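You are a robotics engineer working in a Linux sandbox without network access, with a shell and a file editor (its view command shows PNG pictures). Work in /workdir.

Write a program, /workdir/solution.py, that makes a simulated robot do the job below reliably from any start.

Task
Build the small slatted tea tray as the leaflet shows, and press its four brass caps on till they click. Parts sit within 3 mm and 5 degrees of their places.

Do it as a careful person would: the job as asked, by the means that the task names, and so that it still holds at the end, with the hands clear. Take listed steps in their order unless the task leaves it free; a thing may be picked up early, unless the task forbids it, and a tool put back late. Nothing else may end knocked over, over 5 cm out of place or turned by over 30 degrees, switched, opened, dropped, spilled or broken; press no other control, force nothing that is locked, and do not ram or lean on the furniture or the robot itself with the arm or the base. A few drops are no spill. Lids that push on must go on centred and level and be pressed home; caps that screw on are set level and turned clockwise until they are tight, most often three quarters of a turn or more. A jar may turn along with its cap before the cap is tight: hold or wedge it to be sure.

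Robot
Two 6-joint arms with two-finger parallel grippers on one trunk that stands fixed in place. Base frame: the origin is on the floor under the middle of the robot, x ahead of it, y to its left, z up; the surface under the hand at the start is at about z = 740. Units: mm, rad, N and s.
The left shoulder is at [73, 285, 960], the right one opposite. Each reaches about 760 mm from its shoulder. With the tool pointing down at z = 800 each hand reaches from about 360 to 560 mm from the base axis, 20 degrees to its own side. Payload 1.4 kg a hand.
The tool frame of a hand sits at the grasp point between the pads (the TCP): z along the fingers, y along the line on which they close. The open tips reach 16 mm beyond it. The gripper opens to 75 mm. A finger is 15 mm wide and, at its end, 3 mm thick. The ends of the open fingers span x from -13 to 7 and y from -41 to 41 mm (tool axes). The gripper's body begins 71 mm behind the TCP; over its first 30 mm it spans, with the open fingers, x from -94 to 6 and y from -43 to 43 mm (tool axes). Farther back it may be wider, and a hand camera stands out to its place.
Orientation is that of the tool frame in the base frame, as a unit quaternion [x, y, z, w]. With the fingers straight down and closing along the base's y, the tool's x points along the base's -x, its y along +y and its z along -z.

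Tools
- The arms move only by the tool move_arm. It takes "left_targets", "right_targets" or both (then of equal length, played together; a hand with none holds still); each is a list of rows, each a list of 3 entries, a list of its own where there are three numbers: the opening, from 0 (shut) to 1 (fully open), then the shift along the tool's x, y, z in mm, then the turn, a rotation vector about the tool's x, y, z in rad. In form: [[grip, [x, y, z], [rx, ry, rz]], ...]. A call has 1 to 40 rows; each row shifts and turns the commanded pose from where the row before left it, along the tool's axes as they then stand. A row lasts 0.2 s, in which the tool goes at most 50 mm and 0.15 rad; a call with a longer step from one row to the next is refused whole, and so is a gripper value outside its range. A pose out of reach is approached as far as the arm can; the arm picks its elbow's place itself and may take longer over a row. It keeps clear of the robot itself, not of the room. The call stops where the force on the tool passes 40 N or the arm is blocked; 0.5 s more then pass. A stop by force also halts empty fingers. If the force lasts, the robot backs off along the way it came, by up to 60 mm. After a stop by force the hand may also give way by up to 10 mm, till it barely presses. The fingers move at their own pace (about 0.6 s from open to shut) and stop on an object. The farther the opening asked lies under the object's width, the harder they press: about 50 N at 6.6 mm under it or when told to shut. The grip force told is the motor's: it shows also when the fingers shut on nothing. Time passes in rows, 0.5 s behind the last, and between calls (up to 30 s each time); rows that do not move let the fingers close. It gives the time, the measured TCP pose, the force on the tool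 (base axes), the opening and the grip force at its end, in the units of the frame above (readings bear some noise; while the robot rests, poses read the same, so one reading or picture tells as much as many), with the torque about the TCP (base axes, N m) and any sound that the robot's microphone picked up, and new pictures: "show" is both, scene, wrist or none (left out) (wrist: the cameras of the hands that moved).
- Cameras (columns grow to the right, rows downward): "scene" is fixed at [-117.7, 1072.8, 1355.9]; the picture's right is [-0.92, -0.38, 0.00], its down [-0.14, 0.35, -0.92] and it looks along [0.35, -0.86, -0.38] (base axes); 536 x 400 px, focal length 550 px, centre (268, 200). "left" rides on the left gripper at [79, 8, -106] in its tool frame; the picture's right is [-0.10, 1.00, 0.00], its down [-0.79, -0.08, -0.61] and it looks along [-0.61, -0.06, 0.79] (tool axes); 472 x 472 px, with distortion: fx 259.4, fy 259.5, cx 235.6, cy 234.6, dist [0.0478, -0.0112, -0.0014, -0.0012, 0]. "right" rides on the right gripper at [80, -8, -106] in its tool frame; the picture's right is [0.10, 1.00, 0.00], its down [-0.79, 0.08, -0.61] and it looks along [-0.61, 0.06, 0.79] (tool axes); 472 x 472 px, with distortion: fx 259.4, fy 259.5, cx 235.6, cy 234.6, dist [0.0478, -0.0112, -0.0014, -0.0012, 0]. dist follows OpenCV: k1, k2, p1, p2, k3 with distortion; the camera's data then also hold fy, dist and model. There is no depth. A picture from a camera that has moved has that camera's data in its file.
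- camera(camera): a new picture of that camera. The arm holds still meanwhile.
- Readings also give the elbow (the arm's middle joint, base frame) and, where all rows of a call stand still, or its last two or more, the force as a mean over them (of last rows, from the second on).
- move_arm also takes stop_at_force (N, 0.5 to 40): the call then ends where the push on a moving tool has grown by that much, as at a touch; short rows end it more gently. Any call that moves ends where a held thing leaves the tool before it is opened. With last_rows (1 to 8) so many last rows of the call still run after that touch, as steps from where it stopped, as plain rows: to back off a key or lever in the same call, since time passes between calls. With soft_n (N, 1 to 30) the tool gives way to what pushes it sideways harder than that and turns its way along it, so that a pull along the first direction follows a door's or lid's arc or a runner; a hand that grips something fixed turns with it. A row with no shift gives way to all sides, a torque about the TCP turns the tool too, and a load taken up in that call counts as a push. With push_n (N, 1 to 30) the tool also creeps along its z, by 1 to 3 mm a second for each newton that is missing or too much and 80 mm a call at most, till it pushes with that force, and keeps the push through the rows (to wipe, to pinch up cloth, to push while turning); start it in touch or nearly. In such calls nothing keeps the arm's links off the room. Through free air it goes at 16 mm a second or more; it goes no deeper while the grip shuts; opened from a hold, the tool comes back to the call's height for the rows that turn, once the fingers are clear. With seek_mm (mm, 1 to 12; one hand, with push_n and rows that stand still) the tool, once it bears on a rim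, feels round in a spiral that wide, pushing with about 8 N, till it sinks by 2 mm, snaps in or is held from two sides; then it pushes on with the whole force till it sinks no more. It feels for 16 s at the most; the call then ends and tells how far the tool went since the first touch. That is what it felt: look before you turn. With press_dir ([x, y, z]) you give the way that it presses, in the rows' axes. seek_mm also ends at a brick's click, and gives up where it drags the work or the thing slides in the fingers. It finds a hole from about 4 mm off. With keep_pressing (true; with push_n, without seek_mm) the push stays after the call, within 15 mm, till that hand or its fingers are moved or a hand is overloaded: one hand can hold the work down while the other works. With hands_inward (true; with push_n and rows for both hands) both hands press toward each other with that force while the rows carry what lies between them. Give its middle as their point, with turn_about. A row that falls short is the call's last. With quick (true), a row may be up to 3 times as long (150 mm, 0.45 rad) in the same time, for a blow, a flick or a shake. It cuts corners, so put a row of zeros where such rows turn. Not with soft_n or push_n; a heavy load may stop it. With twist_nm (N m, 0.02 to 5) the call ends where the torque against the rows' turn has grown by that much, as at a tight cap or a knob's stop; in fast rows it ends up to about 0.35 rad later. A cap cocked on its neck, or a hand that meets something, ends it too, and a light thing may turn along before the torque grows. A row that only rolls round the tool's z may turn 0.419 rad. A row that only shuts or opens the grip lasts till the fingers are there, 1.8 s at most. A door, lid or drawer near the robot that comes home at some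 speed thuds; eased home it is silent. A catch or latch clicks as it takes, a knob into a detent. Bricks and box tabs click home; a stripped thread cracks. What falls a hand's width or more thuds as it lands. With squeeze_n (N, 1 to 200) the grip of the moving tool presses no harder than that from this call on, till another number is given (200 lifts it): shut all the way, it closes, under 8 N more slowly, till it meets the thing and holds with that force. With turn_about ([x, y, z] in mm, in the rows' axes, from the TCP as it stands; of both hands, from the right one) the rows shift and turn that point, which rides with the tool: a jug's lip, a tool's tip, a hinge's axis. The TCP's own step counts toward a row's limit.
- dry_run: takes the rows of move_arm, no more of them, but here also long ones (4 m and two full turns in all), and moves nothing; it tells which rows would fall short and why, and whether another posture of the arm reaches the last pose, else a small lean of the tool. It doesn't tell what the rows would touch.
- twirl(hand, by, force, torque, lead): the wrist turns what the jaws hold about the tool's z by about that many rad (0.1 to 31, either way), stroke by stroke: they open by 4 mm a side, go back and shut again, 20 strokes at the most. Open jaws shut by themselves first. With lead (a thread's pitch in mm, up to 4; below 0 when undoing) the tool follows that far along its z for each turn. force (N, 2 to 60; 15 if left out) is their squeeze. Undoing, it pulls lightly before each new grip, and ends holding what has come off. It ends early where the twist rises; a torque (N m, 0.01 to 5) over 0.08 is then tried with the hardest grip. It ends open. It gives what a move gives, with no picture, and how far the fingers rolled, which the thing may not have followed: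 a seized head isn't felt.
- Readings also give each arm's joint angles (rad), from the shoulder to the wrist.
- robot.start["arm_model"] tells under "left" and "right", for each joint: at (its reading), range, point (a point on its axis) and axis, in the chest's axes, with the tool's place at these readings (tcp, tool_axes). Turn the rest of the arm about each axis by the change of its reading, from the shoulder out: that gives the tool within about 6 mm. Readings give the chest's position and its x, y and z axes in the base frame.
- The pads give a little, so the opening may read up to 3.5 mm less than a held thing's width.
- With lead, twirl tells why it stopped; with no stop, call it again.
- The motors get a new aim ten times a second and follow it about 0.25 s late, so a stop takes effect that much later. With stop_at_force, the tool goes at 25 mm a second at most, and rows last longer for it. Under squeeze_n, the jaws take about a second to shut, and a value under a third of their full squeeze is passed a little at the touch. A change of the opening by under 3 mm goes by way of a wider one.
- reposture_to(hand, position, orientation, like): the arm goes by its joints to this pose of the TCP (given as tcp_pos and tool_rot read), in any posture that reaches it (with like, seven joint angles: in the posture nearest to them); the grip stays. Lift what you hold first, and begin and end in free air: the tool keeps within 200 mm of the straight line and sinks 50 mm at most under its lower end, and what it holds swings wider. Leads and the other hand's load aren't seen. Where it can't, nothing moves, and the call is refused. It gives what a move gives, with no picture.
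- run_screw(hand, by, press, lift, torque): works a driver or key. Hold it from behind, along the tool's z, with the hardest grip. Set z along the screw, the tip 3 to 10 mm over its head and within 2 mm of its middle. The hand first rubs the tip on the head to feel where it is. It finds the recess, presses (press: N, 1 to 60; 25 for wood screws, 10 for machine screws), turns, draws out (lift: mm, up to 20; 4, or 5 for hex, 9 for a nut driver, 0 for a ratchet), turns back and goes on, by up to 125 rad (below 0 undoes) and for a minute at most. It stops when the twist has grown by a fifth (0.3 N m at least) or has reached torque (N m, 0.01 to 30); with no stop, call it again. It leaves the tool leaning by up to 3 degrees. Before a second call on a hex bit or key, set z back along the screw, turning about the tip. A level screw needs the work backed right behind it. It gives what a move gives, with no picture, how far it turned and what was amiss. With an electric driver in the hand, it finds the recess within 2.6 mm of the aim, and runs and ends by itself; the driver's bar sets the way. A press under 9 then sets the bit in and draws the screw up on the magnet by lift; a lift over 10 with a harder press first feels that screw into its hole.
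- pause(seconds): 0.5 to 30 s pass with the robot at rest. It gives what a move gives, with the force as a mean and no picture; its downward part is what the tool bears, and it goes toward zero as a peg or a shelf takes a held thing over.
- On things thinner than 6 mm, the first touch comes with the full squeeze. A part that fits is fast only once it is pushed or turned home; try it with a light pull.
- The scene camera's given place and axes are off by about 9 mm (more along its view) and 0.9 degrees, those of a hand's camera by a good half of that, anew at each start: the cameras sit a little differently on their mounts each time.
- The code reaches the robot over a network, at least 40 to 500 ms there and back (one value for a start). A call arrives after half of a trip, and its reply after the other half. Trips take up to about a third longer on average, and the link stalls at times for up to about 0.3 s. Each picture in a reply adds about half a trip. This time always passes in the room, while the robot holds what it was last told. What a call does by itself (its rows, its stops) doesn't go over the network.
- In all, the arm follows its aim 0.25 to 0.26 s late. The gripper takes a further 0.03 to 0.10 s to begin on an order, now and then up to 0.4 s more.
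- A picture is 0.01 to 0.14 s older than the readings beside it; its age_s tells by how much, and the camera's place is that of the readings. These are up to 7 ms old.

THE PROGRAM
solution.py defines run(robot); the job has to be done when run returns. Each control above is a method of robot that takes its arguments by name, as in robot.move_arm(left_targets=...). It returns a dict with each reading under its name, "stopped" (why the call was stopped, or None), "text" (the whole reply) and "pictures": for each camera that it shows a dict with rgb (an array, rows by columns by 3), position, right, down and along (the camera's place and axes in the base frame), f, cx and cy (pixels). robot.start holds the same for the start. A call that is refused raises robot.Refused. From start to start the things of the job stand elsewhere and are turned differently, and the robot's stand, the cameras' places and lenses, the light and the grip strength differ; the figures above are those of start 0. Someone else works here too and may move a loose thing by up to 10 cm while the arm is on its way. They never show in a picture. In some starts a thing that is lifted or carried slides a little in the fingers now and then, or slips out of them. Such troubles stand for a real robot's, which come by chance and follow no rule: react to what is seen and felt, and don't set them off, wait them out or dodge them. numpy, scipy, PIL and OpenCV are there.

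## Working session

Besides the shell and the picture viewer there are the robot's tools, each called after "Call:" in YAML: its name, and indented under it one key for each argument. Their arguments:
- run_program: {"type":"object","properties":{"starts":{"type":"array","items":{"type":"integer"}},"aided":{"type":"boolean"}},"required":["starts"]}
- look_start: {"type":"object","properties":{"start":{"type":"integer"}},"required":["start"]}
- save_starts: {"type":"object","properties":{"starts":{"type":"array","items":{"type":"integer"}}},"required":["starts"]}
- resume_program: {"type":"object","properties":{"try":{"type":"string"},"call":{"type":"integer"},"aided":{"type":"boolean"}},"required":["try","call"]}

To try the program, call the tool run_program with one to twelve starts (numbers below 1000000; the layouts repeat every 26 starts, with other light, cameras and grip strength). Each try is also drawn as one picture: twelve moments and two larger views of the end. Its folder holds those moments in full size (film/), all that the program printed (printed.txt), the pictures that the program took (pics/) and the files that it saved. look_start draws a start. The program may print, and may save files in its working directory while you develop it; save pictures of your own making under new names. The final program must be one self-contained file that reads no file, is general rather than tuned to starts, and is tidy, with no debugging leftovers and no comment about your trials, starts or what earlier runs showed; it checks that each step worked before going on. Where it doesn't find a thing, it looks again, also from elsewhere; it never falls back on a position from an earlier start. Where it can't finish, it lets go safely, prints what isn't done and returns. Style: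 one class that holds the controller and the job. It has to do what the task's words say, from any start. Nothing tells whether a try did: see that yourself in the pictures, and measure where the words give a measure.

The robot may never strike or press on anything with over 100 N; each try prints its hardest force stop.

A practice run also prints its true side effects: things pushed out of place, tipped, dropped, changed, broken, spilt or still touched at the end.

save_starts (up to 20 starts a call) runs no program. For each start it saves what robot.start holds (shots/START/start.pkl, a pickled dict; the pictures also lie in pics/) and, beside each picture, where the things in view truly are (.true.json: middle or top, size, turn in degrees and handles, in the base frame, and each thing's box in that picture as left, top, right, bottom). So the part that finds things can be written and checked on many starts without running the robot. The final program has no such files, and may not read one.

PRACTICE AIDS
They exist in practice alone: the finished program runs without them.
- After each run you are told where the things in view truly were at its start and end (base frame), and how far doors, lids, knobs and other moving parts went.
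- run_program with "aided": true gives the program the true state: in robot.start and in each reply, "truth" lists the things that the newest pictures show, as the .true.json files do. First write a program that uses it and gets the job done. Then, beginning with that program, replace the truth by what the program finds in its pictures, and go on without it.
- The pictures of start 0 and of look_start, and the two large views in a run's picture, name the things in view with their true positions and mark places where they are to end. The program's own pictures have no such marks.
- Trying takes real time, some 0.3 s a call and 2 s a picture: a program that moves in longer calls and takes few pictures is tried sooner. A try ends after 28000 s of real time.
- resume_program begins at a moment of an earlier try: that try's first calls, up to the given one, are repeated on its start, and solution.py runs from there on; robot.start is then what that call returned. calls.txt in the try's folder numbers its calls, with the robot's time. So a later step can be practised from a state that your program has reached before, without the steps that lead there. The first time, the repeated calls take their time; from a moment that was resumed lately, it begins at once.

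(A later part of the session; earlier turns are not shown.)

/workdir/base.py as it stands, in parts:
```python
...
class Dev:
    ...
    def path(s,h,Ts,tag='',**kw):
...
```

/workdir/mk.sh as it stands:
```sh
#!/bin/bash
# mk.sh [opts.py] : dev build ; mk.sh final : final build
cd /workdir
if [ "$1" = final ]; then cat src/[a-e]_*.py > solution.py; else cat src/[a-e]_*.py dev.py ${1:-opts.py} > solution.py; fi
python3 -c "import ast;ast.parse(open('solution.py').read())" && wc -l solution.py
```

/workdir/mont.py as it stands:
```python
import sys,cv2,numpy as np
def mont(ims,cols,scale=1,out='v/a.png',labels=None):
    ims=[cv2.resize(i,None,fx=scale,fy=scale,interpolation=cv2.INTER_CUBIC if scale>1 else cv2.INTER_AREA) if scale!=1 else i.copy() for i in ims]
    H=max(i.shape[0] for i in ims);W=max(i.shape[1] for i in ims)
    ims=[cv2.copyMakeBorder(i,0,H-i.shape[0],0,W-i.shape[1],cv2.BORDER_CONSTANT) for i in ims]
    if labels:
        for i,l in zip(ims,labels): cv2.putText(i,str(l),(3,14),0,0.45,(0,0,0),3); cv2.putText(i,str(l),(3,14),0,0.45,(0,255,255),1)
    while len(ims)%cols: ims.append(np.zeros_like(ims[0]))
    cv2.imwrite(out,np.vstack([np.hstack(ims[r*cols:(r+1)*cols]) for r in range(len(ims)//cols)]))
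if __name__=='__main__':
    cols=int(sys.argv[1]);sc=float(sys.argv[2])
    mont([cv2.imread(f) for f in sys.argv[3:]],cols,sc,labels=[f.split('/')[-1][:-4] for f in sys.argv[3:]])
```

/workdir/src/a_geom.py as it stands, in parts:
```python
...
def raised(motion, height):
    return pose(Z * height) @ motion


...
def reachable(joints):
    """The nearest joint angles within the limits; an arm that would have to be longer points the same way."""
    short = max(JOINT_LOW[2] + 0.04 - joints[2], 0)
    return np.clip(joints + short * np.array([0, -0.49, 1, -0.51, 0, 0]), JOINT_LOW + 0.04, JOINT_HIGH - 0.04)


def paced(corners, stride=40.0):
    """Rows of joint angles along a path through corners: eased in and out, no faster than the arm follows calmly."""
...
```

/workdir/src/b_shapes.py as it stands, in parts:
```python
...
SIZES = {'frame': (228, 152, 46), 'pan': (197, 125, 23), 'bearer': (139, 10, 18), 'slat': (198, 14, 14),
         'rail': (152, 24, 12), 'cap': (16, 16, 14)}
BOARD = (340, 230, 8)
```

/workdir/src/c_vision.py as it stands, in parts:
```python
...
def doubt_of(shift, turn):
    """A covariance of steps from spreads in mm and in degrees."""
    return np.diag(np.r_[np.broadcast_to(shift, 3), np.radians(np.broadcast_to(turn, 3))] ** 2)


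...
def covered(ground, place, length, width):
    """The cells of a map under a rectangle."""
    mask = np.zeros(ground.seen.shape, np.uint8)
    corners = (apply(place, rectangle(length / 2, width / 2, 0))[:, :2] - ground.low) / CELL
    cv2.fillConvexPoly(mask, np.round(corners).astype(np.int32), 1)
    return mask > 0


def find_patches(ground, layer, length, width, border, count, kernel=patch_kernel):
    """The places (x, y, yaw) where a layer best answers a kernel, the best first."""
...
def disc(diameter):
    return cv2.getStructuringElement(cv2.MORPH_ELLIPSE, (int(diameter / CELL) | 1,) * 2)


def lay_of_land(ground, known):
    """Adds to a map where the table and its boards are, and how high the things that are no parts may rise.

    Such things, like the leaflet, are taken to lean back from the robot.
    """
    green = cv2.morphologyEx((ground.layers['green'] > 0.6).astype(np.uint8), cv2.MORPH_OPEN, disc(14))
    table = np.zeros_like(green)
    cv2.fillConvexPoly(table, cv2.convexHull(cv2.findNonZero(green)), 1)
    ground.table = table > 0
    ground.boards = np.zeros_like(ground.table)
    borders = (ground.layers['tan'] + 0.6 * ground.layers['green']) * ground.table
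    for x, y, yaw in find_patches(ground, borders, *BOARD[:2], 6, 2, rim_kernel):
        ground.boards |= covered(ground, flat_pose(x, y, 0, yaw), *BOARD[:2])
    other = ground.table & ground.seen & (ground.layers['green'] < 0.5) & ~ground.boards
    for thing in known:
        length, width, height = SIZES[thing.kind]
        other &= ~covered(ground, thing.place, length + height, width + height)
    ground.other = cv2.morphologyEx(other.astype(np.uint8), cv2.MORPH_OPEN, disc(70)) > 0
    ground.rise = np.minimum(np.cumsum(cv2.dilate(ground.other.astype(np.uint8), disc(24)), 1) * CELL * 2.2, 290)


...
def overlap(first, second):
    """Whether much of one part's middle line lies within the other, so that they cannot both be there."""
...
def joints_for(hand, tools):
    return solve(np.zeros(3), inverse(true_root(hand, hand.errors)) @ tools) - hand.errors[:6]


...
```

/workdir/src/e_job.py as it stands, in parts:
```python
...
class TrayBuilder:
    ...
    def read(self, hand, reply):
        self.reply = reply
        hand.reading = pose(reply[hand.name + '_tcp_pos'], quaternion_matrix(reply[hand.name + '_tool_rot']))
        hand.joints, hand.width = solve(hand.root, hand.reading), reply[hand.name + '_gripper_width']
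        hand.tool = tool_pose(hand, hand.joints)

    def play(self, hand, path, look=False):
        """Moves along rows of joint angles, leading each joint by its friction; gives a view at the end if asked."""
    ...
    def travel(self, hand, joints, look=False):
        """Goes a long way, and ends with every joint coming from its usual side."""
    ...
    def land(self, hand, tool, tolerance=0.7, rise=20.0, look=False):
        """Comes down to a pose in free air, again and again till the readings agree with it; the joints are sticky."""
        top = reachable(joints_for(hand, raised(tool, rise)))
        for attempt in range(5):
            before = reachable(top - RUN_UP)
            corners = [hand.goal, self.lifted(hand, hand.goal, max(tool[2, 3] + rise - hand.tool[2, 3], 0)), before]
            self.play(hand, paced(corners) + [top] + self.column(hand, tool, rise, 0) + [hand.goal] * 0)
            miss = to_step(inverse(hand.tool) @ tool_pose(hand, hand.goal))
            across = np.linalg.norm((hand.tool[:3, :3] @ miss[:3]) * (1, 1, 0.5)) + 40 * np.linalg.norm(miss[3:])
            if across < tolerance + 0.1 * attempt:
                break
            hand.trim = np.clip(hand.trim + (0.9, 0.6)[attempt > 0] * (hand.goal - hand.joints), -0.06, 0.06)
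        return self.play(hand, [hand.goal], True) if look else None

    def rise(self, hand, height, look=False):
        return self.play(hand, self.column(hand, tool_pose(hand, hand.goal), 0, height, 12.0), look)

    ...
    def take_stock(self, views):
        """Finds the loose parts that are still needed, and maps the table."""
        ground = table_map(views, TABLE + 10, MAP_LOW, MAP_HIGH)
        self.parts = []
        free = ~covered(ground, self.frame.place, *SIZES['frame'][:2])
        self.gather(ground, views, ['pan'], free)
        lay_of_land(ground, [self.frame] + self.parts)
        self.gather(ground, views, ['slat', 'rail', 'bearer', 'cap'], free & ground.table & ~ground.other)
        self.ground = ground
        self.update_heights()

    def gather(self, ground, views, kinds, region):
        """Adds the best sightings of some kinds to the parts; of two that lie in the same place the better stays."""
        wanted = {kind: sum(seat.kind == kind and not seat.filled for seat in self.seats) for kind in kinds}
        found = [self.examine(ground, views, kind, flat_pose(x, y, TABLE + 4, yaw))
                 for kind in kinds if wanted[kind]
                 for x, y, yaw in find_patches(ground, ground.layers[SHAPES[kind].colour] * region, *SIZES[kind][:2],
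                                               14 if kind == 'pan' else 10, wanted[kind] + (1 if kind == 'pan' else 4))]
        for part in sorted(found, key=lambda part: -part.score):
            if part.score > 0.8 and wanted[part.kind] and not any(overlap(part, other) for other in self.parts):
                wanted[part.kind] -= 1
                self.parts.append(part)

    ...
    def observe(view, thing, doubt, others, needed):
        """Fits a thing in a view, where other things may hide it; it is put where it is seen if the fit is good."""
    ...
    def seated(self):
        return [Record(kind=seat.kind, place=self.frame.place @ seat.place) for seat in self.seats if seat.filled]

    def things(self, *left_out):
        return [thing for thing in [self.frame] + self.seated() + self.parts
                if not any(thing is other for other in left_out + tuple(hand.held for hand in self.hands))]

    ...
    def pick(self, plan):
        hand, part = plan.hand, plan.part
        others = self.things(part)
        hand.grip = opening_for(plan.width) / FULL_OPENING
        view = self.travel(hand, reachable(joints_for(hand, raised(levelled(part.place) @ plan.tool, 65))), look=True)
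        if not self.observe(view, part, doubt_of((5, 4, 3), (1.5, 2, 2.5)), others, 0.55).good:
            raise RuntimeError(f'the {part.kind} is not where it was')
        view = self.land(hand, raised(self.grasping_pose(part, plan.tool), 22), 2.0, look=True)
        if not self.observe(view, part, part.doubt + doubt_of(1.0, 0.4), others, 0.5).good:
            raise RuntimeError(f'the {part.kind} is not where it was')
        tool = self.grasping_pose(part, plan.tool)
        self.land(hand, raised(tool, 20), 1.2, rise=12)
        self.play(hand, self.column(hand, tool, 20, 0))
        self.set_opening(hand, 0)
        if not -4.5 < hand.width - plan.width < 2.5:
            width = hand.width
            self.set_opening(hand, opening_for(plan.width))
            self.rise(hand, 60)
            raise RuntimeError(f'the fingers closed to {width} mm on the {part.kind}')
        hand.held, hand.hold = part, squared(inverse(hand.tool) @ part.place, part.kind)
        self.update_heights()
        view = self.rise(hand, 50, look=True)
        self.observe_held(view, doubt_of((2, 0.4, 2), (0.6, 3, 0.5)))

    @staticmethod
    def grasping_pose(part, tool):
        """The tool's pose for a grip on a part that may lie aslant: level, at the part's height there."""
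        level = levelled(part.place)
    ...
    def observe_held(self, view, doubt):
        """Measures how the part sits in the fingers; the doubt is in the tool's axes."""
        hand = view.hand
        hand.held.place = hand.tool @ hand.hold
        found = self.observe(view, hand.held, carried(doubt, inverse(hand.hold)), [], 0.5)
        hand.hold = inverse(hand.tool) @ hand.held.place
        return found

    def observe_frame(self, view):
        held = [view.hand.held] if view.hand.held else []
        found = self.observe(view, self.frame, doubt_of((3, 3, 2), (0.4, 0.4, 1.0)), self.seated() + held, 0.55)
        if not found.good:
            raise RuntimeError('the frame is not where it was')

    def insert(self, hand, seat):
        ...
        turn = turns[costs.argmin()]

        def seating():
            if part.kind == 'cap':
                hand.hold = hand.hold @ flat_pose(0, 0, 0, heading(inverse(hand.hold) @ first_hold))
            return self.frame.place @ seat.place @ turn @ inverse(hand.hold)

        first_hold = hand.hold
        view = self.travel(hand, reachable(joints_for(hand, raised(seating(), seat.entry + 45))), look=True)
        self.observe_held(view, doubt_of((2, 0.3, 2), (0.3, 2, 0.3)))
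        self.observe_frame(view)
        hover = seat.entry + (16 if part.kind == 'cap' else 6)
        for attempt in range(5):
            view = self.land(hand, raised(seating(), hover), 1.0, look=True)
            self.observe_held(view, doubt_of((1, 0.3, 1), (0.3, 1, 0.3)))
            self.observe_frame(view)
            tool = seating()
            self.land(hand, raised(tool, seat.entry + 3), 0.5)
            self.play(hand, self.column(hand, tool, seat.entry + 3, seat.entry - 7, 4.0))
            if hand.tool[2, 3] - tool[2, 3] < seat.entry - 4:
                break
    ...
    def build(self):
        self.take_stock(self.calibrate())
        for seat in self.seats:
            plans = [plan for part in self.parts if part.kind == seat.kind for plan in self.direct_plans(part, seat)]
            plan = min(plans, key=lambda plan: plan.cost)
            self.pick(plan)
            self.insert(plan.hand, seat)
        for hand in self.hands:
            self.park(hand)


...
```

View /workdir/v/a.png

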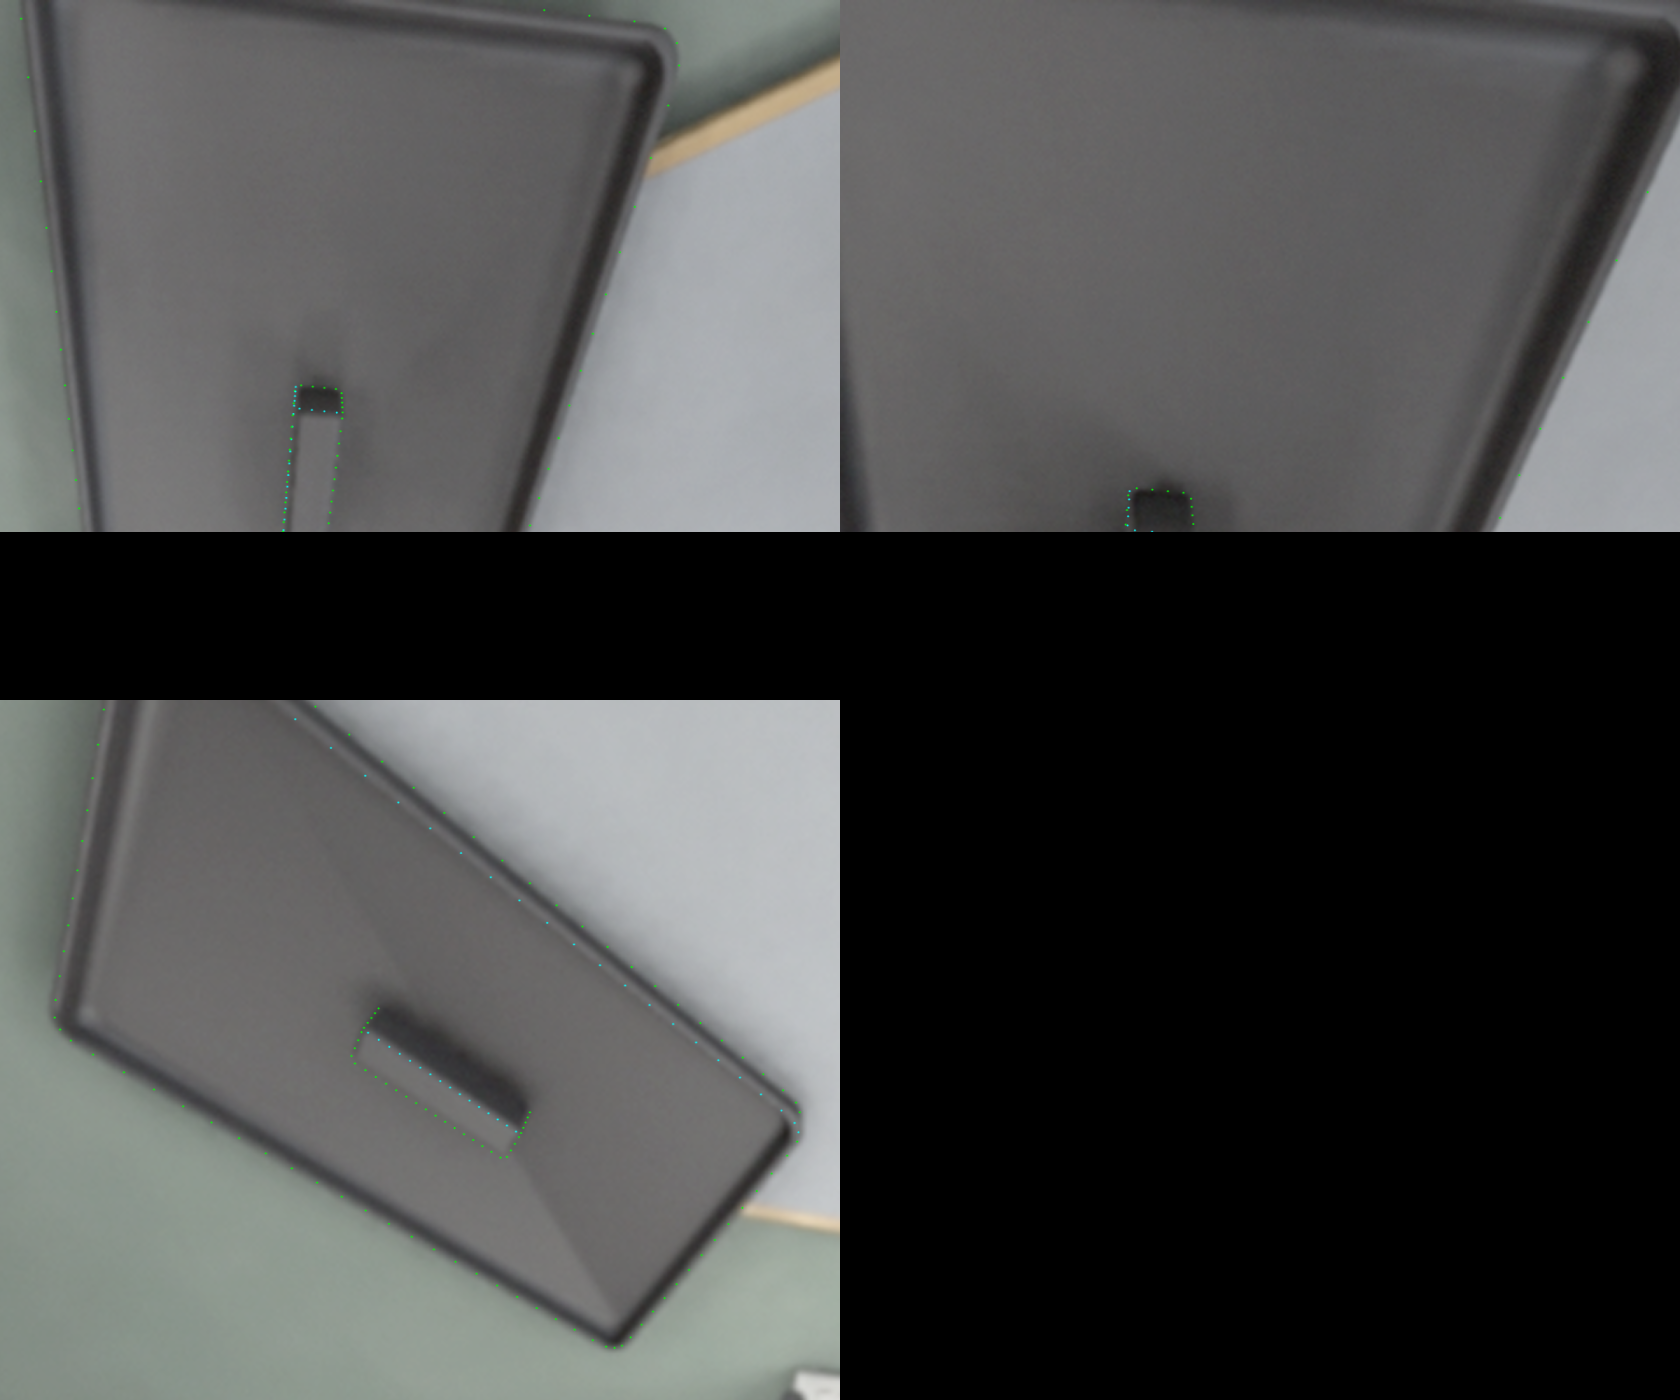

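```bash
cd /workdir && python3 - <<'E'
s=open('src/b_shapes.py').read()
s=s.replace("BOARD = (340, 230, 8)","BOARD = (330, 230, 8)")
open('src/b_shapes.py','w').write(s)
s=open('src/c_vision.py').read()
s=s.replace("find_patches(ground, borders, *BOARD[:2], 6, 2, rim_kernel)","find_patches(ground, borders, *BOARD[:2], 10, 2, rim_kernel)")
s=s.replace('''    green = cv2.morphologyEx((ground.layers['green'] > 0.6).astype(np.uint8), cv2.MORPH_OPEN, disc(14))
    table = np.zeros_like(green)
    cv2.fillConvexPoly(table, cv2.convexHull(cv2.findNonZero(green)), 1)
    ground.table = table > 0
''','')
s=s.replace('''def lay_of_land(ground, known):
    """Adds to a map where the table and its boards are,''','''def table_top(ground):
    green = cv2.morphologyEx((ground.layers['green'] > 0.6).astype(np.uint8), cv2.MORPH_OPEN, disc(14))
    return cv2.fillConvexPoly(np.zeros_like(green), cv2.convexHull(cv2.findNonZero(green)), 1) > 0


def lay_of_land(ground, known):
    """Adds to a map where the boards are,''')
open('src/c_vision.py','w').write(s)
s=open('src/e_job.py').read()
s=s.replace("""        free = ~covered(ground, self.frame.place, *SIZES['frame'][:2])
""","""        ground.table = table_top(ground)
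        free = ground.table & ~covered(ground, self.frame.place, *SIZES['frame'][:2])
""")
s=s.replace("free & ground.table & ~ground.other","free & ~ground.other")
s=s.replace("not any(overlap(part, other) for other in self.parts)","not any(overlap(part, other) for other in self.things())")
s=s.replace("""    def observe_frame(self, view):
        held = [view.hand.held] if view.hand.held else []
        found = self.observe(view, self.frame, doubt_of((3, 3, 2), (0.4, 0.4, 1.0)), self.seated() + held, 0.55)
        if not found.good:
""","""    def observe_frame(self, view, doubt):
        held = [view.hand.held] if view.hand.held else []
        if not self.observe(view, self.frame, doubt, self.seated() + held, 0.55).good:
""")
s=s.replace("""        view = self.travel(hand, reachable(joints_for(hand, raised(seating(), seat.entry + 45))), look=True)
        self.observe_held(view, doubt_of((2, 0.3, 2), (0.3, 2, 0.3)))
        self.observe_frame(view)
        hover = seat.entry + (16 if part.kind == 'cap' else 6)
""","""        above = raised(seating(), seat.entry + 45)
        if part.kind == 'pan':
            above[:3, 3] += self.frame.place[:3, 1] * 65 * np.sign(self.frame.place[:3, 1] @ (hand.root - above[:3, 3]))
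        view = self.travel(hand, reachable(joints_for(hand, above)), look=True)
        self.observe_held(view, doubt_of((2, 0.3, 2), (0.3, 2, 0.3)))
        self.observe_frame(view, doubt_of((3, 3, 2), (0.4, 0.4, 1.0)))
        self.play(hand, paced([hand.goal, reachable(joints_for(hand, raised(seating(), seat.entry + 35)))]))
        hover = seat.entry + (16 if part.kind == 'cap' else 4)
""")
s=s.replace("""            self.observe_frame(view)
            tool = seating()""","""            self.observe_frame(view, self.frame.doubt + doubt_of(1.0, 0.3))
            tool = seating()""")
s=s.replace("""            self.pick(plan)
""","""            if plan.cost == np.inf:
                raise RuntimeError(f'no way to bring a {seat.kind} to its seat')
            self.pick(plan)
""")
s=s.replace(" + [hand.goal] * 0","")
s=s.replace("""        view = self.rise(hand, 50, look=True)
        seat.filled = True
""","""        view = self.rise(hand, 50, look=True)
        self.observe_frame(view, self.frame.doubt + doubt_of(1.5, 0.5))
        part.place = self.frame.place @ seat.place
        self.observe(view, part, doubt_of((1, 1, 3), (1, 2, 0.5)), [self.frame] + self.seated(), 0.5)
        seat.filled = True
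""")
open('src/e_job.py','w').write(s)
E
./mk.sh
```

```text
1401 solution.py
```

Call:
run_program:
  starts: [5,6,22]
  aided: true

```text
start 5: the program ran to its end; ended at 203 s after 71 calls; force stops 0; side effects: none; picture: runs/012_start5/film.png
truly, at the start (base frame, mm): tea tray frame middle [392.0, 1.0, 773.0], turned 176.0 degrees; small drip pan middle [484.0, -387.0, 759.0], turned 61.0 degrees; tray slat middle [215.0, 220.0, 755.0], turned -90.0 degrees; tray slat middle [258.0, 220.0, 755.0], turned -90.0 degrees; tray slat middle [331.0, 250.0, 755.0], turned 87.0 degrees; tray slat middle [387.0, 220.0, 755.0], turned -90.0 degrees; tray slat middle [438.0, 292.0, 755.0], turned -87.0 degrees; notched bearer middle [479.0, 228.0, 757.0], turned 92.0 degrees; end rail middle [239.0, -509.0, 746.0], turned 160.0 degrees; notched bearer middle [525.0, 292.0, 757.0], turned -73.0 degrees; end rail middle [227.0, -370.0, 754.0], turned 179.0 degrees; brass cap middle [358.0, -212.0, 755.0], turned 55.0 degrees; brass cap middle [437.0, -110.0, 747.0], turned 77.0 degrees; brass cap middle [449.0, -170.0, 747.0], turned 115.0 degrees; brass cap middle [211.0, -143.0, 747.0], turned -108.0 degrees; slat board middle [365.0, 220.0, 744.0], turned -90.0 degrees
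truly, at the end (base frame, mm): tea tray frame middle [392.0, 1.0, 773.0], turned 176.0 degrees; small drip pan middle [392.0, 1.0, 759.0], turned -4.0 degrees; tray slat middle [215.0, 220.0, 755.0], turned -90.0 degrees; tray slat middle [258.0, 220.0, 755.0], turned -90.0 degrees; tray slat middle [331.0, 250.0, 755.0], turned 87.0 degrees; tray slat middle [387.0, 220.0, 755.0], turned -90.0 degrees; tray slat middle [438.0, 292.0, 755.0], turned -87.0 degrees; notched bearer middle [479.0, 228.0, 757.0], turned 92.0 degrees; end rail middle [239.0, -509.0, 746.0], turned 160.0 degrees; notched bearer middle [525.0, 292.0, 757.0], turned -73.0 degrees; end rail middle [227.0, -370.0, 754.0], turned 180.0 degrees; brass cap middle [358.0, -212.0, 755.0], turned 55.0 degrees; brass cap middle [437.0, -110.0, 747.0], turned 77.0 degrees; brass cap middle [449.0, -170.0, 747.0], turned 115.0 degrees; brass cap middle [211.0, -143.0, 747.0], turned -108.0 degrees; pan board middle [360.0, -310.0, 744.0], turned -90.0 degrees
^^^^^
  File "solution.py", line 1302, in build
    self.pick(plan)
    ~~~~~~~~~^^^^^^
  File "solution.py", line 1360, in g
    r = f(self, *a, **k)
  File "solution.py", line 1209, in pick
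    raise RuntimeError(f'the {part.kind} is not where it was')
RuntimeError: the bearer is not where it was

filled p-------------- 203.0 71

start 6: the program ran to its end; ended at 140 s after 48 calls; force stops 0; side effects: none; picture: runs/012_start6/film.png
truly, at the start (base frame, mm): tea tray frame middle [406.0, -33.0, 773.0], turned 24.0 degrees; small drip pan middle [541.0, -386.0, 759.0], turned 45.0 degrees; tray slat middle [228.0, 292.0, 747.0], turned -89.0 degrees; tray slat middle [308.0, 220.0, 755.0], turned -90.0 degrees; tray slat middle [351.0, 220.0, 755.0], turned -90.0 degrees; tray slat middle [394.0, 220.0, 755.0], turned -90.0 degrees; tray slat middle [437.0, 220.0, 755.0], turned -90.0 degrees; tray slat middle [479.0, 291.0, 755.0], turned -93.0 degrees; notched bearer middle [523.0, 220.0, 757.0], turned -90.0 degrees; end rail middle [331.0, -196.0, 754.0], turned 3.0 degrees; notched bearer middle [617.0, 223.0, 754.0], turned -160.0 degrees; end rail middle [329.0, -310.0, 754.0], turned -90.0 degrees; brass cap middle [235.0, -68.0, 747.0], turned -58.0 degrees; brass cap middle [281.0, -369.0, 755.0], turned -163.0 degrees; brass cap middle [346.0, -490.0, 747.0], turned -154.0 degrees; pan board middle [410.0, -310.0, 744.0], turned -90.0 degrees
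truly, at the end (base frame, mm): tea tray frame middle [406.0, -33.0, 773.0], turned 24.0 degrees; small drip pan middle [541.0, -386.0, 759.0], turned 45.0 degrees; tray slat middle [228.0, 292.0, 747.0], turned -89.0 degrees; tray slat middle [308.0, 220.0, 755.0], turned -90.0 degrees; tray slat middle [351.0, 220.0, 755.0], turned -90.0 degrees; tray slat middle [394.0, 220.0, 755.0], turned -90.0 degrees; tray slat middle [437.0, 220.0, 755.0], turned -90.0 degrees; tray slat middle [479.0, 291.0, 755.0], turned -93.0 degrees; notched bearer middle [523.0, 220.0, 757.0], turned -90.0 degrees; end rail middle [331.0, -196.0, 754.0], turned 3.0 degrees; notched bearer middle [617.0, 223.0, 754.0], turned -160.0 degrees; end rail middle [329.0, -310.0, 754.0], turned -90.0 degrees; brass cap middle [281.0, -369.0, 755.0], turned -163.0 degrees; brass cap middle [241.0, -405.0, 747.0], turned 72.0 degrees; brass cap middle [346.0, -490.0, 747.0], turned -154.0 degrees; pan board middle [410.0, -310.0, 744.0], turned -90.0 degrees
all last):
  File "solution.py", line 1396, in run
    OPTS.get('main', TrayBuilder.build)(job)
    ~~~~~~~~~~~~~~~~~~~~~~~~~~~~~~~~~~~^^^^^
  File "solution.py", line 1301, in build
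    raise RuntimeError(f'no way to bring a {seat.kind} to its seat')
RuntimeError: no way to bring a pan to its seat

filled --------------- 140.0 48

start 22: the program ran to its end; ended at 653 s after 306 calls; force stops 0; side effects: tt slat is still touched; picture: runs/012_start22/film.png
truly, at the start (base frame, mm): tea tray frame middle [490.0, 5.0, 773.0], turned -90.0 degrees; small drip pan middle [566.0, -350.0, 759.0], turned 80.0 degrees; tray slat middle [313.0, 304.0, 755.0], turned -91.0 degrees; tray slat middle [358.0, 270.0, 755.0], turned -90.0 degrees; tray slat middle [401.0, 270.0, 755.0], turned -90.0 degrees; tray slat middle [585.0, 255.0, 755.0], turned 88.0 degrees; tray slat middle [484.0, 235.0, 755.0], turned -91.0 degrees; tray slat middle [625.0, 169.0, 755.0], turned -87.0 degrees; notched bearer middle [546.0, 369.0, 757.0], turned -90.0 degrees; end rail middle [433.0, -260.0, 754.0], turned -90.0 degrees; notched bearer middle [685.0, 340.0, 753.0], turned -151.0 degrees; end rail middle [379.0, -260.0, 754.0], turned -90.0 degrees; brass cap middle [385.0, 12.0, 747.0], turned 71.0 degrees; brass cap middle [503.0, -206.0, 755.0], turned 168.0 degrees; brass cap middle [326.0, -410.0, 747.0], turned 91.0 degrees; brass cap middle [368.0, -470.0, 747.0], turned 16.0 degrees
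truly, at the end (base frame, mm): tea tray frame middle [491.0, 6.0, 773.0], turned -90.0 degrees; small drip pan middle [493.0, 4.0, 759.0], turned 90.0 degrees; tray slat middle [520.0, 5.0, 779.0], turned 92.0 degrees; tray slat middle [540.0, 5.0, 777.0], turned -87.0 degrees; tray slat middle [501.0, 5.0, 789.0], turned 89.0 degrees; tray slat middle [585.0, 255.0, 755.0], turned 88.0 degrees; tray slat middle [484.0, 235.0, 755.0], turned -91.0 degrees; tray slat middle [625.0, 169.0, 755.0], turned -87.0 degrees; notched bearer middle [485.0, 69.0, 778.0], turned -177.0 degrees; end rail middle [433.0, -260.0, 754.0], turned -90.0 degrees; notched bearer middle [490.0, -54.0, 772.0], turned 180.0 degrees; end rail middle [379.0, -260.0, 754.0], turned -90.0 degrees; brass cap middle [385.0, 12.0, 747.0], turned 71.0 degrees; brass cap middle [503.0, -206.0, 755.0], turned 168.0 degrees; brass cap middle [326.0, -410.0, 747.0], turned 91.0 degrees; brass cap middle [368.0, -470.0, 747.0], turned 16.0 degrees
lution.py", line 1303, in build
    self.insert(plan.hand, seat)
    ~~~~~~~~~~~^^^^^^^^^^^^^^^^^
  File "solution.py", line 1360, in g
    r = f(self, *a, **k)
  File "solution.py", line 1274, in insert
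    raise RuntimeError(f'the {part.kind} does not go in')
RuntimeError: the slat does not go in

filled pbbss---------- 653.4 306
```

```bash
cd /workdir && sed -n '1p' runs/012_start5/log.txt | cut -c1-600; grep -n -A16 INSERT runs/012_start5/log.txt | cut -c1-170 | head -24; tail -14 runs/012_start5/log.txt | head -3 | cut -c1-200; grep -v play runs/012_start22/log.txt | cut -c1-150 | sed -n '3,60p'
```

```text
[48 145s] stock pan[488, -390, 743]:1.74 rail[240, -514, 739]:2.04 slat[170, 246, 741]:1.88 rail[230, -374, 741]:1.73 cap[450, -169, 739]:1.32 cap[362, -212, 741]:1.30 slat[438, 352, 743]:1.21 cap[438, -109, 742]:1.10 slat[272, 26, 729]:1.05 cap[212, -142, 744]:1.03 bearer[268, -430, 741]:1.01 bearer[199, -276, 748]:1.01
16:[57 175s] INSERT pan [ 0.  0. 10.]
17-[58 179s]     play 14 z 114.2 off [-0.8  0.4 -2.3] q [ 0.5  1.7  6.9 -7.   2.6 -4. ] F [ 3.  0. -0.] w 11.1
18-[58 179s]   v42 pan sup 0.76 col 0.84 n 60 moved [0.1 0.2 0.4] [ 0.1 -0.   0. ] sd [0.2 0.1 0.1] 
19-[58 179s]   v42 frame sup 0.88 col 0.85 n 43 moved [ 0.4  0.9 -0.7] [ 0.1 -0.  -0. ] sd [0.2 0.5 0.7] 
20-[59 181s]     play 5 z 103.2 off [ 1.2  1.6 -2.6] q [ 0.8  8.7 -6.3 -5.4  1.1  0.6] F [-6. -6. -2.] w 11.1
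21-[60 183s]     play 6 z 72.2 off [-0.9 -0.2 -2.2] q [ 1.1  2.8  4.  -3.  -0.8 -1.7] F [-1. -2.  1.] w 11.1
22-[61 185s]     play 7 z 72.2 off [-0.2 -0.2  1. ] q [ -1.5  -9.9  14.5 -10.3   4.1   1. ] F [ 0. -1.  1.] w 11.1
23-[62 185s]     play 1 z 72.2 off [-0.3 -0.2  1.1] q [ -1.4 -10.4  15.  -10.3   4.1   0.9] F [-0. -0.  0.] w 11.1
24-[62 185s]   v43 pan sup 0.70 col 0.64 n 55 moved [ 0.4  0.4 -1.6] [0.2 1.  0.5] sd [0.2 0.1 0.1] 
25-[62 185s]   v43 frame sup 0.88 col 0.87 n 57 moved [-0.  -0.6  1.1] [ 0.  -0.2  0. ] sd [1.  0.1 0.1] 
26-[63 188s]     play 7 z 73.9 off [-0.7 -0.5 -0.9] q [-0.6  1.2  2.1 -0.2  2.4  2.5] F [-0. -0.  1.] w 11.1
27-[64 190s]     play 7 z 73.9 off [0.2 0.3 0.5] q [-0.2  0.  -2.1  1.   1.3  0.1] F [ 0. -0.  0.] w 11.1
28-[65 191s]     play 3 z 63.9 off [-0.4 -0.5  0.1] q [-0.7 -4.7  8.4 -4.9  1.3  0.5] F [ 1.  1. -0.] w 11.1
29-[66 193s]     play 6 z 33.9 off [0.2 0.8 0.2] q [ 0.9 -0.3 -0.3 -2.   0.1 -1. ] F [ 0. -1.  0.] w 11.1
30-[67 194s]     play 1 z 33.9 off [0.1 0.7 0.2] q [ 0.8 -1.   1.  -2.6  0.1 -0.9] F [-1. -2.  1.] w 21.3
31-[68 196s]     play 5 z 83.9 off [1.5 1.6 0.3] q [  0.5  -3.    3.2 -11.3   0.6   1.4] F [-4. -3. -2.] w 21.3
32-[68 196s]   v44 frame sup 1.00 col 0.96 n 62 moved [0.8 0.3 0.9] [ 0.  -0.1 -0. ] sd [0.2 0.1 0.1] 
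[71 203s]   v46 bearer sup 0.48 col 0.50 n 75 moved [0.9 0.2 0.3] [ 0.9  0.2 -0. ] sd [0.5 0.1 1.9] BAD
[71 203s] Traceback (most recent call last):
  File "solution.py", line 1396, in run
[48 142s] PICK pan right cost 0.4 at [ 571.3 -359.   743.2] tool [-2.8  0.  25.1] z [18.  0.] spot None
[50 160s]   v39 pan sup 0.87 col 1.00 n 91 moved [5.5 5.8 5.8] [-0.   0.8 -0.1] sd [0.3 0.1 0.2] 
[53 165s]   v40 pan sup 0.89 col 1.00 n 87 moved [ 0.3  0.6 -0. ] [ 0.2 -0.3  0.1] sd [0.3 0.  0.1] 
[59 175s]   v41 pan sup 0.83 col 0.99 n 55 moved [ 0.4 -0.4 -0.6] [-0.7  0.1 -0.6] sd [0.3 0.1 0.1] 
[59 175s] INSERT pan [ 0.  0. 10.]
[60 178s]   v42 pan sup 0.89 col 0.96 n 54 moved [0.2 0.1 0. ] [-0.1  0.  -0. ] sd [0.3 0.1 0.1] 
[60 178s]   v42 frame sup 0.88 col 0.86 n 36 moved [1.  0.6 0.2] [-0.1 -0.  -0.2] sd [1.4 0.9 1.1] 
[65 187s]   v43 pan sup 0.88 col 0.78 n 54 moved [0.2 0.1 0. ] [ 0.1 -0.1 -0. ] sd [0.3 0.1 0.1] 
[65 187s]   v43 frame sup 0.83 col 0.48 n 56 moved [-0.4  0.4  1.2] [ 0.1  0.1 -0. ] sd [1.1 0.1 0.1] 
[74 204s]   v44 frame sup 1.00 col 0.98 n 56 moved [-0.6 -1.2  0.3] [-0.3 -0.3 -0.1] sd [0.2 0.1 0.1] 
[74 204s]   v44 pan sup 0.86 col 0.83 n 52 moved [-1.7  0.5 -2.5] [ 1.2 -0.6 -0.1] sd [0.6 0.2 0.6] 
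[74 204s] PICK bearer left cost 0.0 at [542.8 372.1 748.2] tool [-0.9  0.  19.7] z [6. 0.] spot None
[76 213s]   v45 bearer sup 0.88 col 0.96 n 98 moved [ 2.1 -1.7 -0.2] [ 0.1 -4.2 -0.3] sd [0.2 0.1 0.5] 
[79 218s]   v46 bearer sup 0.90 col 0.95 n 103 moved [ 0.3 -0.1  0.1] [ 0.1  0.1 -0.1] sd [0.2 0.1 0.4] 
[83 224s]   v47 bearer sup 0.90 col 0.93 n 56 moved [-1.5 -0.   1.6] [ 0.1  2.3 -0.5] sd [0.1 0.1 0.3] 
[83 224s] INSERT bearer [60.  0. 24.]
[84 228s]   v48 bearer sup 0.94 col 0.99 n 56 moved [-0.2  0.1  0.9] [ 0.1 -0.3  0. ] sd [0.1 0.1 0.4] 
[84 228s]   v48 frame sup 0.96 col 0.89 n 131 moved [ 0.5  0.3 -0.9] [0.4 0.1 0.3] sd [0.1 0.1 0.1] 
[87 232s]   v49 bearer sup 0.92 col 0.96 n 56 moved [ 0.   0.  -0.4] [0.  0.1 0. ] sd [0.1 0.1 0.3] 
[87 232s]   v49 frame sup 0.97 col 0.92 n 104 moved [ 0.1 -0.4  0.7] [-0.2 -0.1  0. ] sd [0.1 0.1 0.1] 
[99 256s]   v50 bearer sup 0.94 col 0.96 n 55 moved [ 0.1 -0.   0.4] [-0.  -0.8  0.1] sd [0.1 0.1 0.3] 
[99 256s]   v50 frame sup 0.96 col 0.90 n 114 moved [ 0.   0.1 -0.2] [0.  0.1 0. ] sd [0.1 0.1 0.1] 
[111 280s]   v51 bearer sup 0.91 col 0.96 n 55 moved [ 0.1  0.  -0.3] [-0.  -0.9 -0. ] sd [0.1 0.1 0.3] 
[111 280s]   v51 frame sup 0.95 col 0.92 n 110 moved [ 0.2  0.3 -0.1] [ 0.1 -0.  -0.1] sd [0.1 0.1 0.1] 
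[123 303s]   v52 bearer sup 0.84 col 0.97 n 53 moved [ 0.3 -0.1  0.3] [-0.2 -0.6 -0.1] sd [0.1 0.1 0.3] 
[123 303s]   v52 frame sup 0.94 col 0.92 n 98 moved [ 0.1 -0.   0.4] [ 0.3 -0.   0.2] sd [0.1 0.1 0.1] 
[132 319s]   v53 frame sup 0.93 col 0.87 n 118 moved [ 0.9  1.  -0.2] [-0.1 -0.2 -0. ] sd [0.1 0.1 0.1] 
[132 319s]   v53 bearer sup 0.47 col 0.92 n 74 moved [-1.4 -5.6  2.1] [ 0.8 -5.1  3.8] sd [0.8 0.1 1.1] BAD
[132 319s] PICK bearer left cost 2.1 at [686.8 339.3 737.1] tool [-24.8   1.6  20.3] z [30.  -6.9] spot None
[133 322s]   v54 bearer sup 0.87 col 0.97 n 86 moved [-0.2  5.5  8.8] [ 2.7 -6.2  2.6] sd [0.6 0.1 0.4] 
[136 327s]   v55 bearer sup 0.89 col 0.95 n 86 moved [-0.5  0.3  0.6] [-0.1  0.1 -0.1] sd [0.5 0.1 0.3] 
[144 341s]   v56 bearer sup 0.86 col 0.96 n 35 moved [0.5 0.3 0.8] [0.4 0.6 0.7] sd [0.6 0.1 0.3] 
[144 341s] INSERT bearer [-60.   0.  24.]
[145 346s]   v57 bearer sup 0.83 col 0.98 n 34 moved [-1.1 -0.   0.5] [ 0.1  0.5 -0.1] sd [0.7 0.1 0.3] 
[145 346s]   v57 frame sup 0.95 col 0.78 n 123 moved [-1.4 -0.4 -0.1] [-0.1  0.3  0.1] sd [0.1 0.1 0.1] 
[149 352s]   v58 bearer sup 0.85 col 0.99 n 33 moved [-0.1 -0.1 -1.2] [ 0.1  1.1 -0.1] sd [0.6 0.1 0.3] 
[149 352s]   v58 frame sup 0.94 col 0.86 n 124 moved [-0.1  0.3  0.1] [-0.  -0.  -0.1] sd [0.1 0.1 0.1] 
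[159 370s]   v59 bearer sup 0.85 col 0.99 n 33 moved [-0.  -0.1 -0.6] [-0.   0.5 -0.2] sd [0.5 0.1 0.3] 
[159 370s]   v59 frame sup 0.94 col 0.86 n 124 moved [ 0.2  0.3 -0.1] [ 0.1 -0.  -0. ] sd [0.1 0.1 0.1] 
[167 385s]   v60 bearer sup 0.90 col 1.00 n 33 moved [ 0.3 -0.   0.5] [ 0.  -0.5 -0.1] sd [0.6 0.1 0.3] 
[167 385s]   v60 frame sup 0.88 col 0.87 n 125 moved [-0.3  0.2 -0.1] [ 0.1  0.1 -0. ] sd [0.1 0.1 0.1] 
[173 395s]   v61 bearer sup 0.85 col 0.99 n 33 moved [-0.1 -0.  -0.1] [ 0.   0.2 -0. ] sd [0.6 0.1 0.3] 
[173 395s]   v61 frame sup 0.96 col 0.86 n 124 moved [ 0.1 -0.2  0.3] [-0.1 -0.1  0.1] sd [0.1 0.1 0.1] 
[180 406s]   v62 frame sup 0.91 col 0.80 n 129 moved [-0.2 -0.4  0.9] [-0.2  0.2  0. ] sd [0.1 0.1 0.1] 
[180 406s]   v62 bearer sup 0.87 col 0.95 n 74 moved [ 0.4  0.1 -0.1] [ 0.5 -0.1  0.2] sd [0.8 0.1 0.5] 
[180 406s] PICK slat left cost 1.4 at [356.8 271.5 746.7] tool [43.7 -0.  21.1] z [-24.   0.] spot None
[181 411s]   v63 slat sup 0.98 col 1.00 n 91 moved [-0.4  0.7  0.3] [ 1.1 -0.1 -0.1] sd [0.5 0.1 0.8] 
[183 414s]   v64 slat sup 1.00 col 1.00 n 84 moved [-0.7  0.2 -0.6] [-0.3  0.3 -0.1] sd [0.3 0.1 0.4] 
[188 422s]   v65 slat sup 1.00 col 1.00 n 43 moved [ 0.5 -0.1  0.9] [ 0.2 -0.3 -0.2] sd [0.4 0.1 0.4] 
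[188 422s] INSERT slat [  0.  -50.7  32. ]
[189 427s]   v66 slat sup 1.00 col 1.00 n 43 moved [ 1.2 -0.1  0.9] [-0.  -0.4 -0.1] sd [0.4 0.1 0.3] 
[189 427s]   v66 frame sup 0.98 col 0.91 n 94 moved [ 0.3 -0.9 -1.5] [ 0.2  0.3 -0.3] sd [0.2 0.1 0.2] 
[196 439s]   v67 slat sup 0.95 col 0.98 n 43 moved [1.  0.1 0.8] [ 0.   0.7 -0.2] sd [0.3 0.1 0.3] 
[196 439s]   v67 frame sup 0.91 col 0.92 n 89 moved [ 0.9 -0.5  1.2] [-0.2 -0.1  0.1] sd [0.1 0.1 0.1] 
[206 458s]   v68 slat sup 0.95 col 0.98 n 43 moved [ 0.4 -0.   0.6] [ 0.   0.7 -0. ] sd [0.3 0.1 0.3] 
[206 458s]   v68 frame sup 0.90 col 0.90 n 92 moved [ 0.   0.1 -0.2] [-0.  -0.1  0. ] sd [0.1 0.1 0.1] 
[211 467s]   v69 slat sup 0.96 col 0.98 n 43 moved [-0.9 -0.   0.2] [ 0.1 -0.2  0. ] sd [0.3 0.1 0.3] 
[211 467s]   v69 frame sup 0.90 col 0.91 n 91 moved [-0.3 -0.  -0.1] [0.  0.1 0. ] sd [0.1 0.1 0.1] 
```

```bash
cd /workdir && awk '/^\[(8[7-9]|9[0-9]|12[3-9]|13[0-2]) /' runs/012_start22/log.txt | grep play | cut -c1-120; cd runs/012_start22; python3 - <<'E'
import sys,cv2;sys.path.insert(0,'/workdir')
from mont import mont
n=[45,49,52,53,61,62]
mont([cv2.imread(f'v{i:03d}.jpg')[:640,150:800] for i in n],3,1,'/workdir/v/a.png',n)
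E
```

```text
[87 232s]     play 1 z 66.6 off [-0.1  0.5  0.1] q [  0.4 -11.9  22.6 -14.    0.9  -2.5] F [ 5. -2. -0.] w 8.8
[88 235s]     play 8 z 66.7 off [ 0.6 -0.3  3.1] q [  0.1 -15.3  17.1 -10.5  -0.7  -2.2] F [ 8. -4. -1.] w 8.8
[89 237s]     play 7 z 66.7 off [-1.3  0.6  0.7] q [ 0.8  0.1 -2.1  8.5 -1.5  3.1] F [ 0. -1.  1.] w 8.8
[90 239s]     play 7 z 66.7 off [ 0.9 -1.6  0.5] q [ -2.3  13.1 -28.2  13.6   0.2  -1.9] F [ 6. -4.  1.] w 8.8
[91 241s]     play 7 z 66.7 off [-0.4  0.6 -1.9] q [  1.5  -8.3  24.1 -16.4  -2.5   0.4] F [ 9. -4. -0.] w 8.8
[92 243s]     play 8 z 66.7 off [-0.7  1.5  0.4] q [ 1.1 -8.9 15.9 -5.   2.9  0.7] F [ 8. -4.  0.] w 8.8
[93 244s]     play 3 z 56.7 off [1.9 0.2 8.2] q [  1.4 -15.9  -2.6   7.    3.    4.4] F [ 2. -1.  1.] w 8.8
[94 247s]     play 8 z 67.7 off [-0.5 -1.1 -0.5] q [ -2.5   8.2 -14.    8.7   0.3   0.3] F [ 9. -5. -1.] w 8.8
[95 249s]     play 7 z 67.7 off [-0.   0.4 -3.3] q [  1.5   1.8   9.9 -10.5  -3.5  -3.6] F [ 5. -4. -0.] w 8.8
[96 251s]     play 8 z 67.7 off [1.4 0.3 1.3] q [ 1.9 -4.9  3.8 -5.   0.3  1.9] F [ 5. -3.  1.] w 8.8
[97 253s]     play 7 z 67.7 off [-1.2  0.5 -0.8] q [-1.4 -2.1  7.5 -0.7  3.9  3.1] F [ 7. -4.  2.] w 8.8
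[98 255s]     play 7 z 67.7 off [ 0.2 -0.3  1.6] q [-0.4 -7.2  7.5 -4.5 -0.7 -3.8] F [ 0. -0.  0.] w 8.8
[99 256s]     play 1 z 67.7 off [ 0.2 -0.3  1.7] q [ -0.5 -12.2  16.7 -10.5   0.2  -1.6] F [ 2. -1. -1.] w 8.8
[123 303s]     play 1 z 67.1 off [ 0.2 -0.4 -2.7] q [  0.4 -18.4  47.3 -33.5  -2.2   2.7] F [ 6. -3.  1.] w 8.8
[124 305s]     play 7 z 65.8 off [-2.   1.6  1.2] q [-0.2  2.  -7.4 15.8  3.7 -1.8] F [-4.  1.  1.] w 8.8
[125 308s]     play 7 z 65.8 off [ 2.4 -1.   3.7] q [  0.8 -33.7  50.5 -36.   -1.8  -2.4] F [-7.  2. -0.] w 8.8
[126 310s]     play 7 z 65.8 off [-5.4  1.8 -3.9] q [-3.   6.6  6.5 13.3  4.5  2.8] F [ 2. -1.  1.] w 8.8
[127 312s]     play 7 z 65.8 off [-1.1  0.6 -0.8] q [  0.6 -21.9  47.5 -24.3  -0.8   1.5] F [-1. -0.  2.] w 8.8
[128 314s]     play 7 z 65.8 off [-8.   3.3 -5.7] q [ 0.9 13.   4.1 23.7 -6.9 -3.4] F [-3.  1.  2.] w 8.8
[129 315s]     play 3 z 56.0 off [-8.8  3.8  3.1] q [  1.2  23.8 -52.3  71.9  -6.1   0.3] F [-4.  2.  3.] w 8.8
[130 316s]     play 3 z 40.2 off [-9.7  4.1 17.3] q [  1.8 -18.7 -23.5  80.2  -7.9  -0.2] F [-6.  4.  5.] w 8.8
[131 317s]     play 1 z 40.2 off [ 1.1 -0.8 13.5] q [  2.9 -23.4  -7.3  18.7  -9.8  -0.6] F [-1. -0.  1.] w 19.0
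[132 319s]     play 5 z 88.7 off [-1.8  1.  -7.4] q [  3.2  23.9 -14.8   8.4  -8.8   0.6] F [-1.  1. -1.] w 19.0
```

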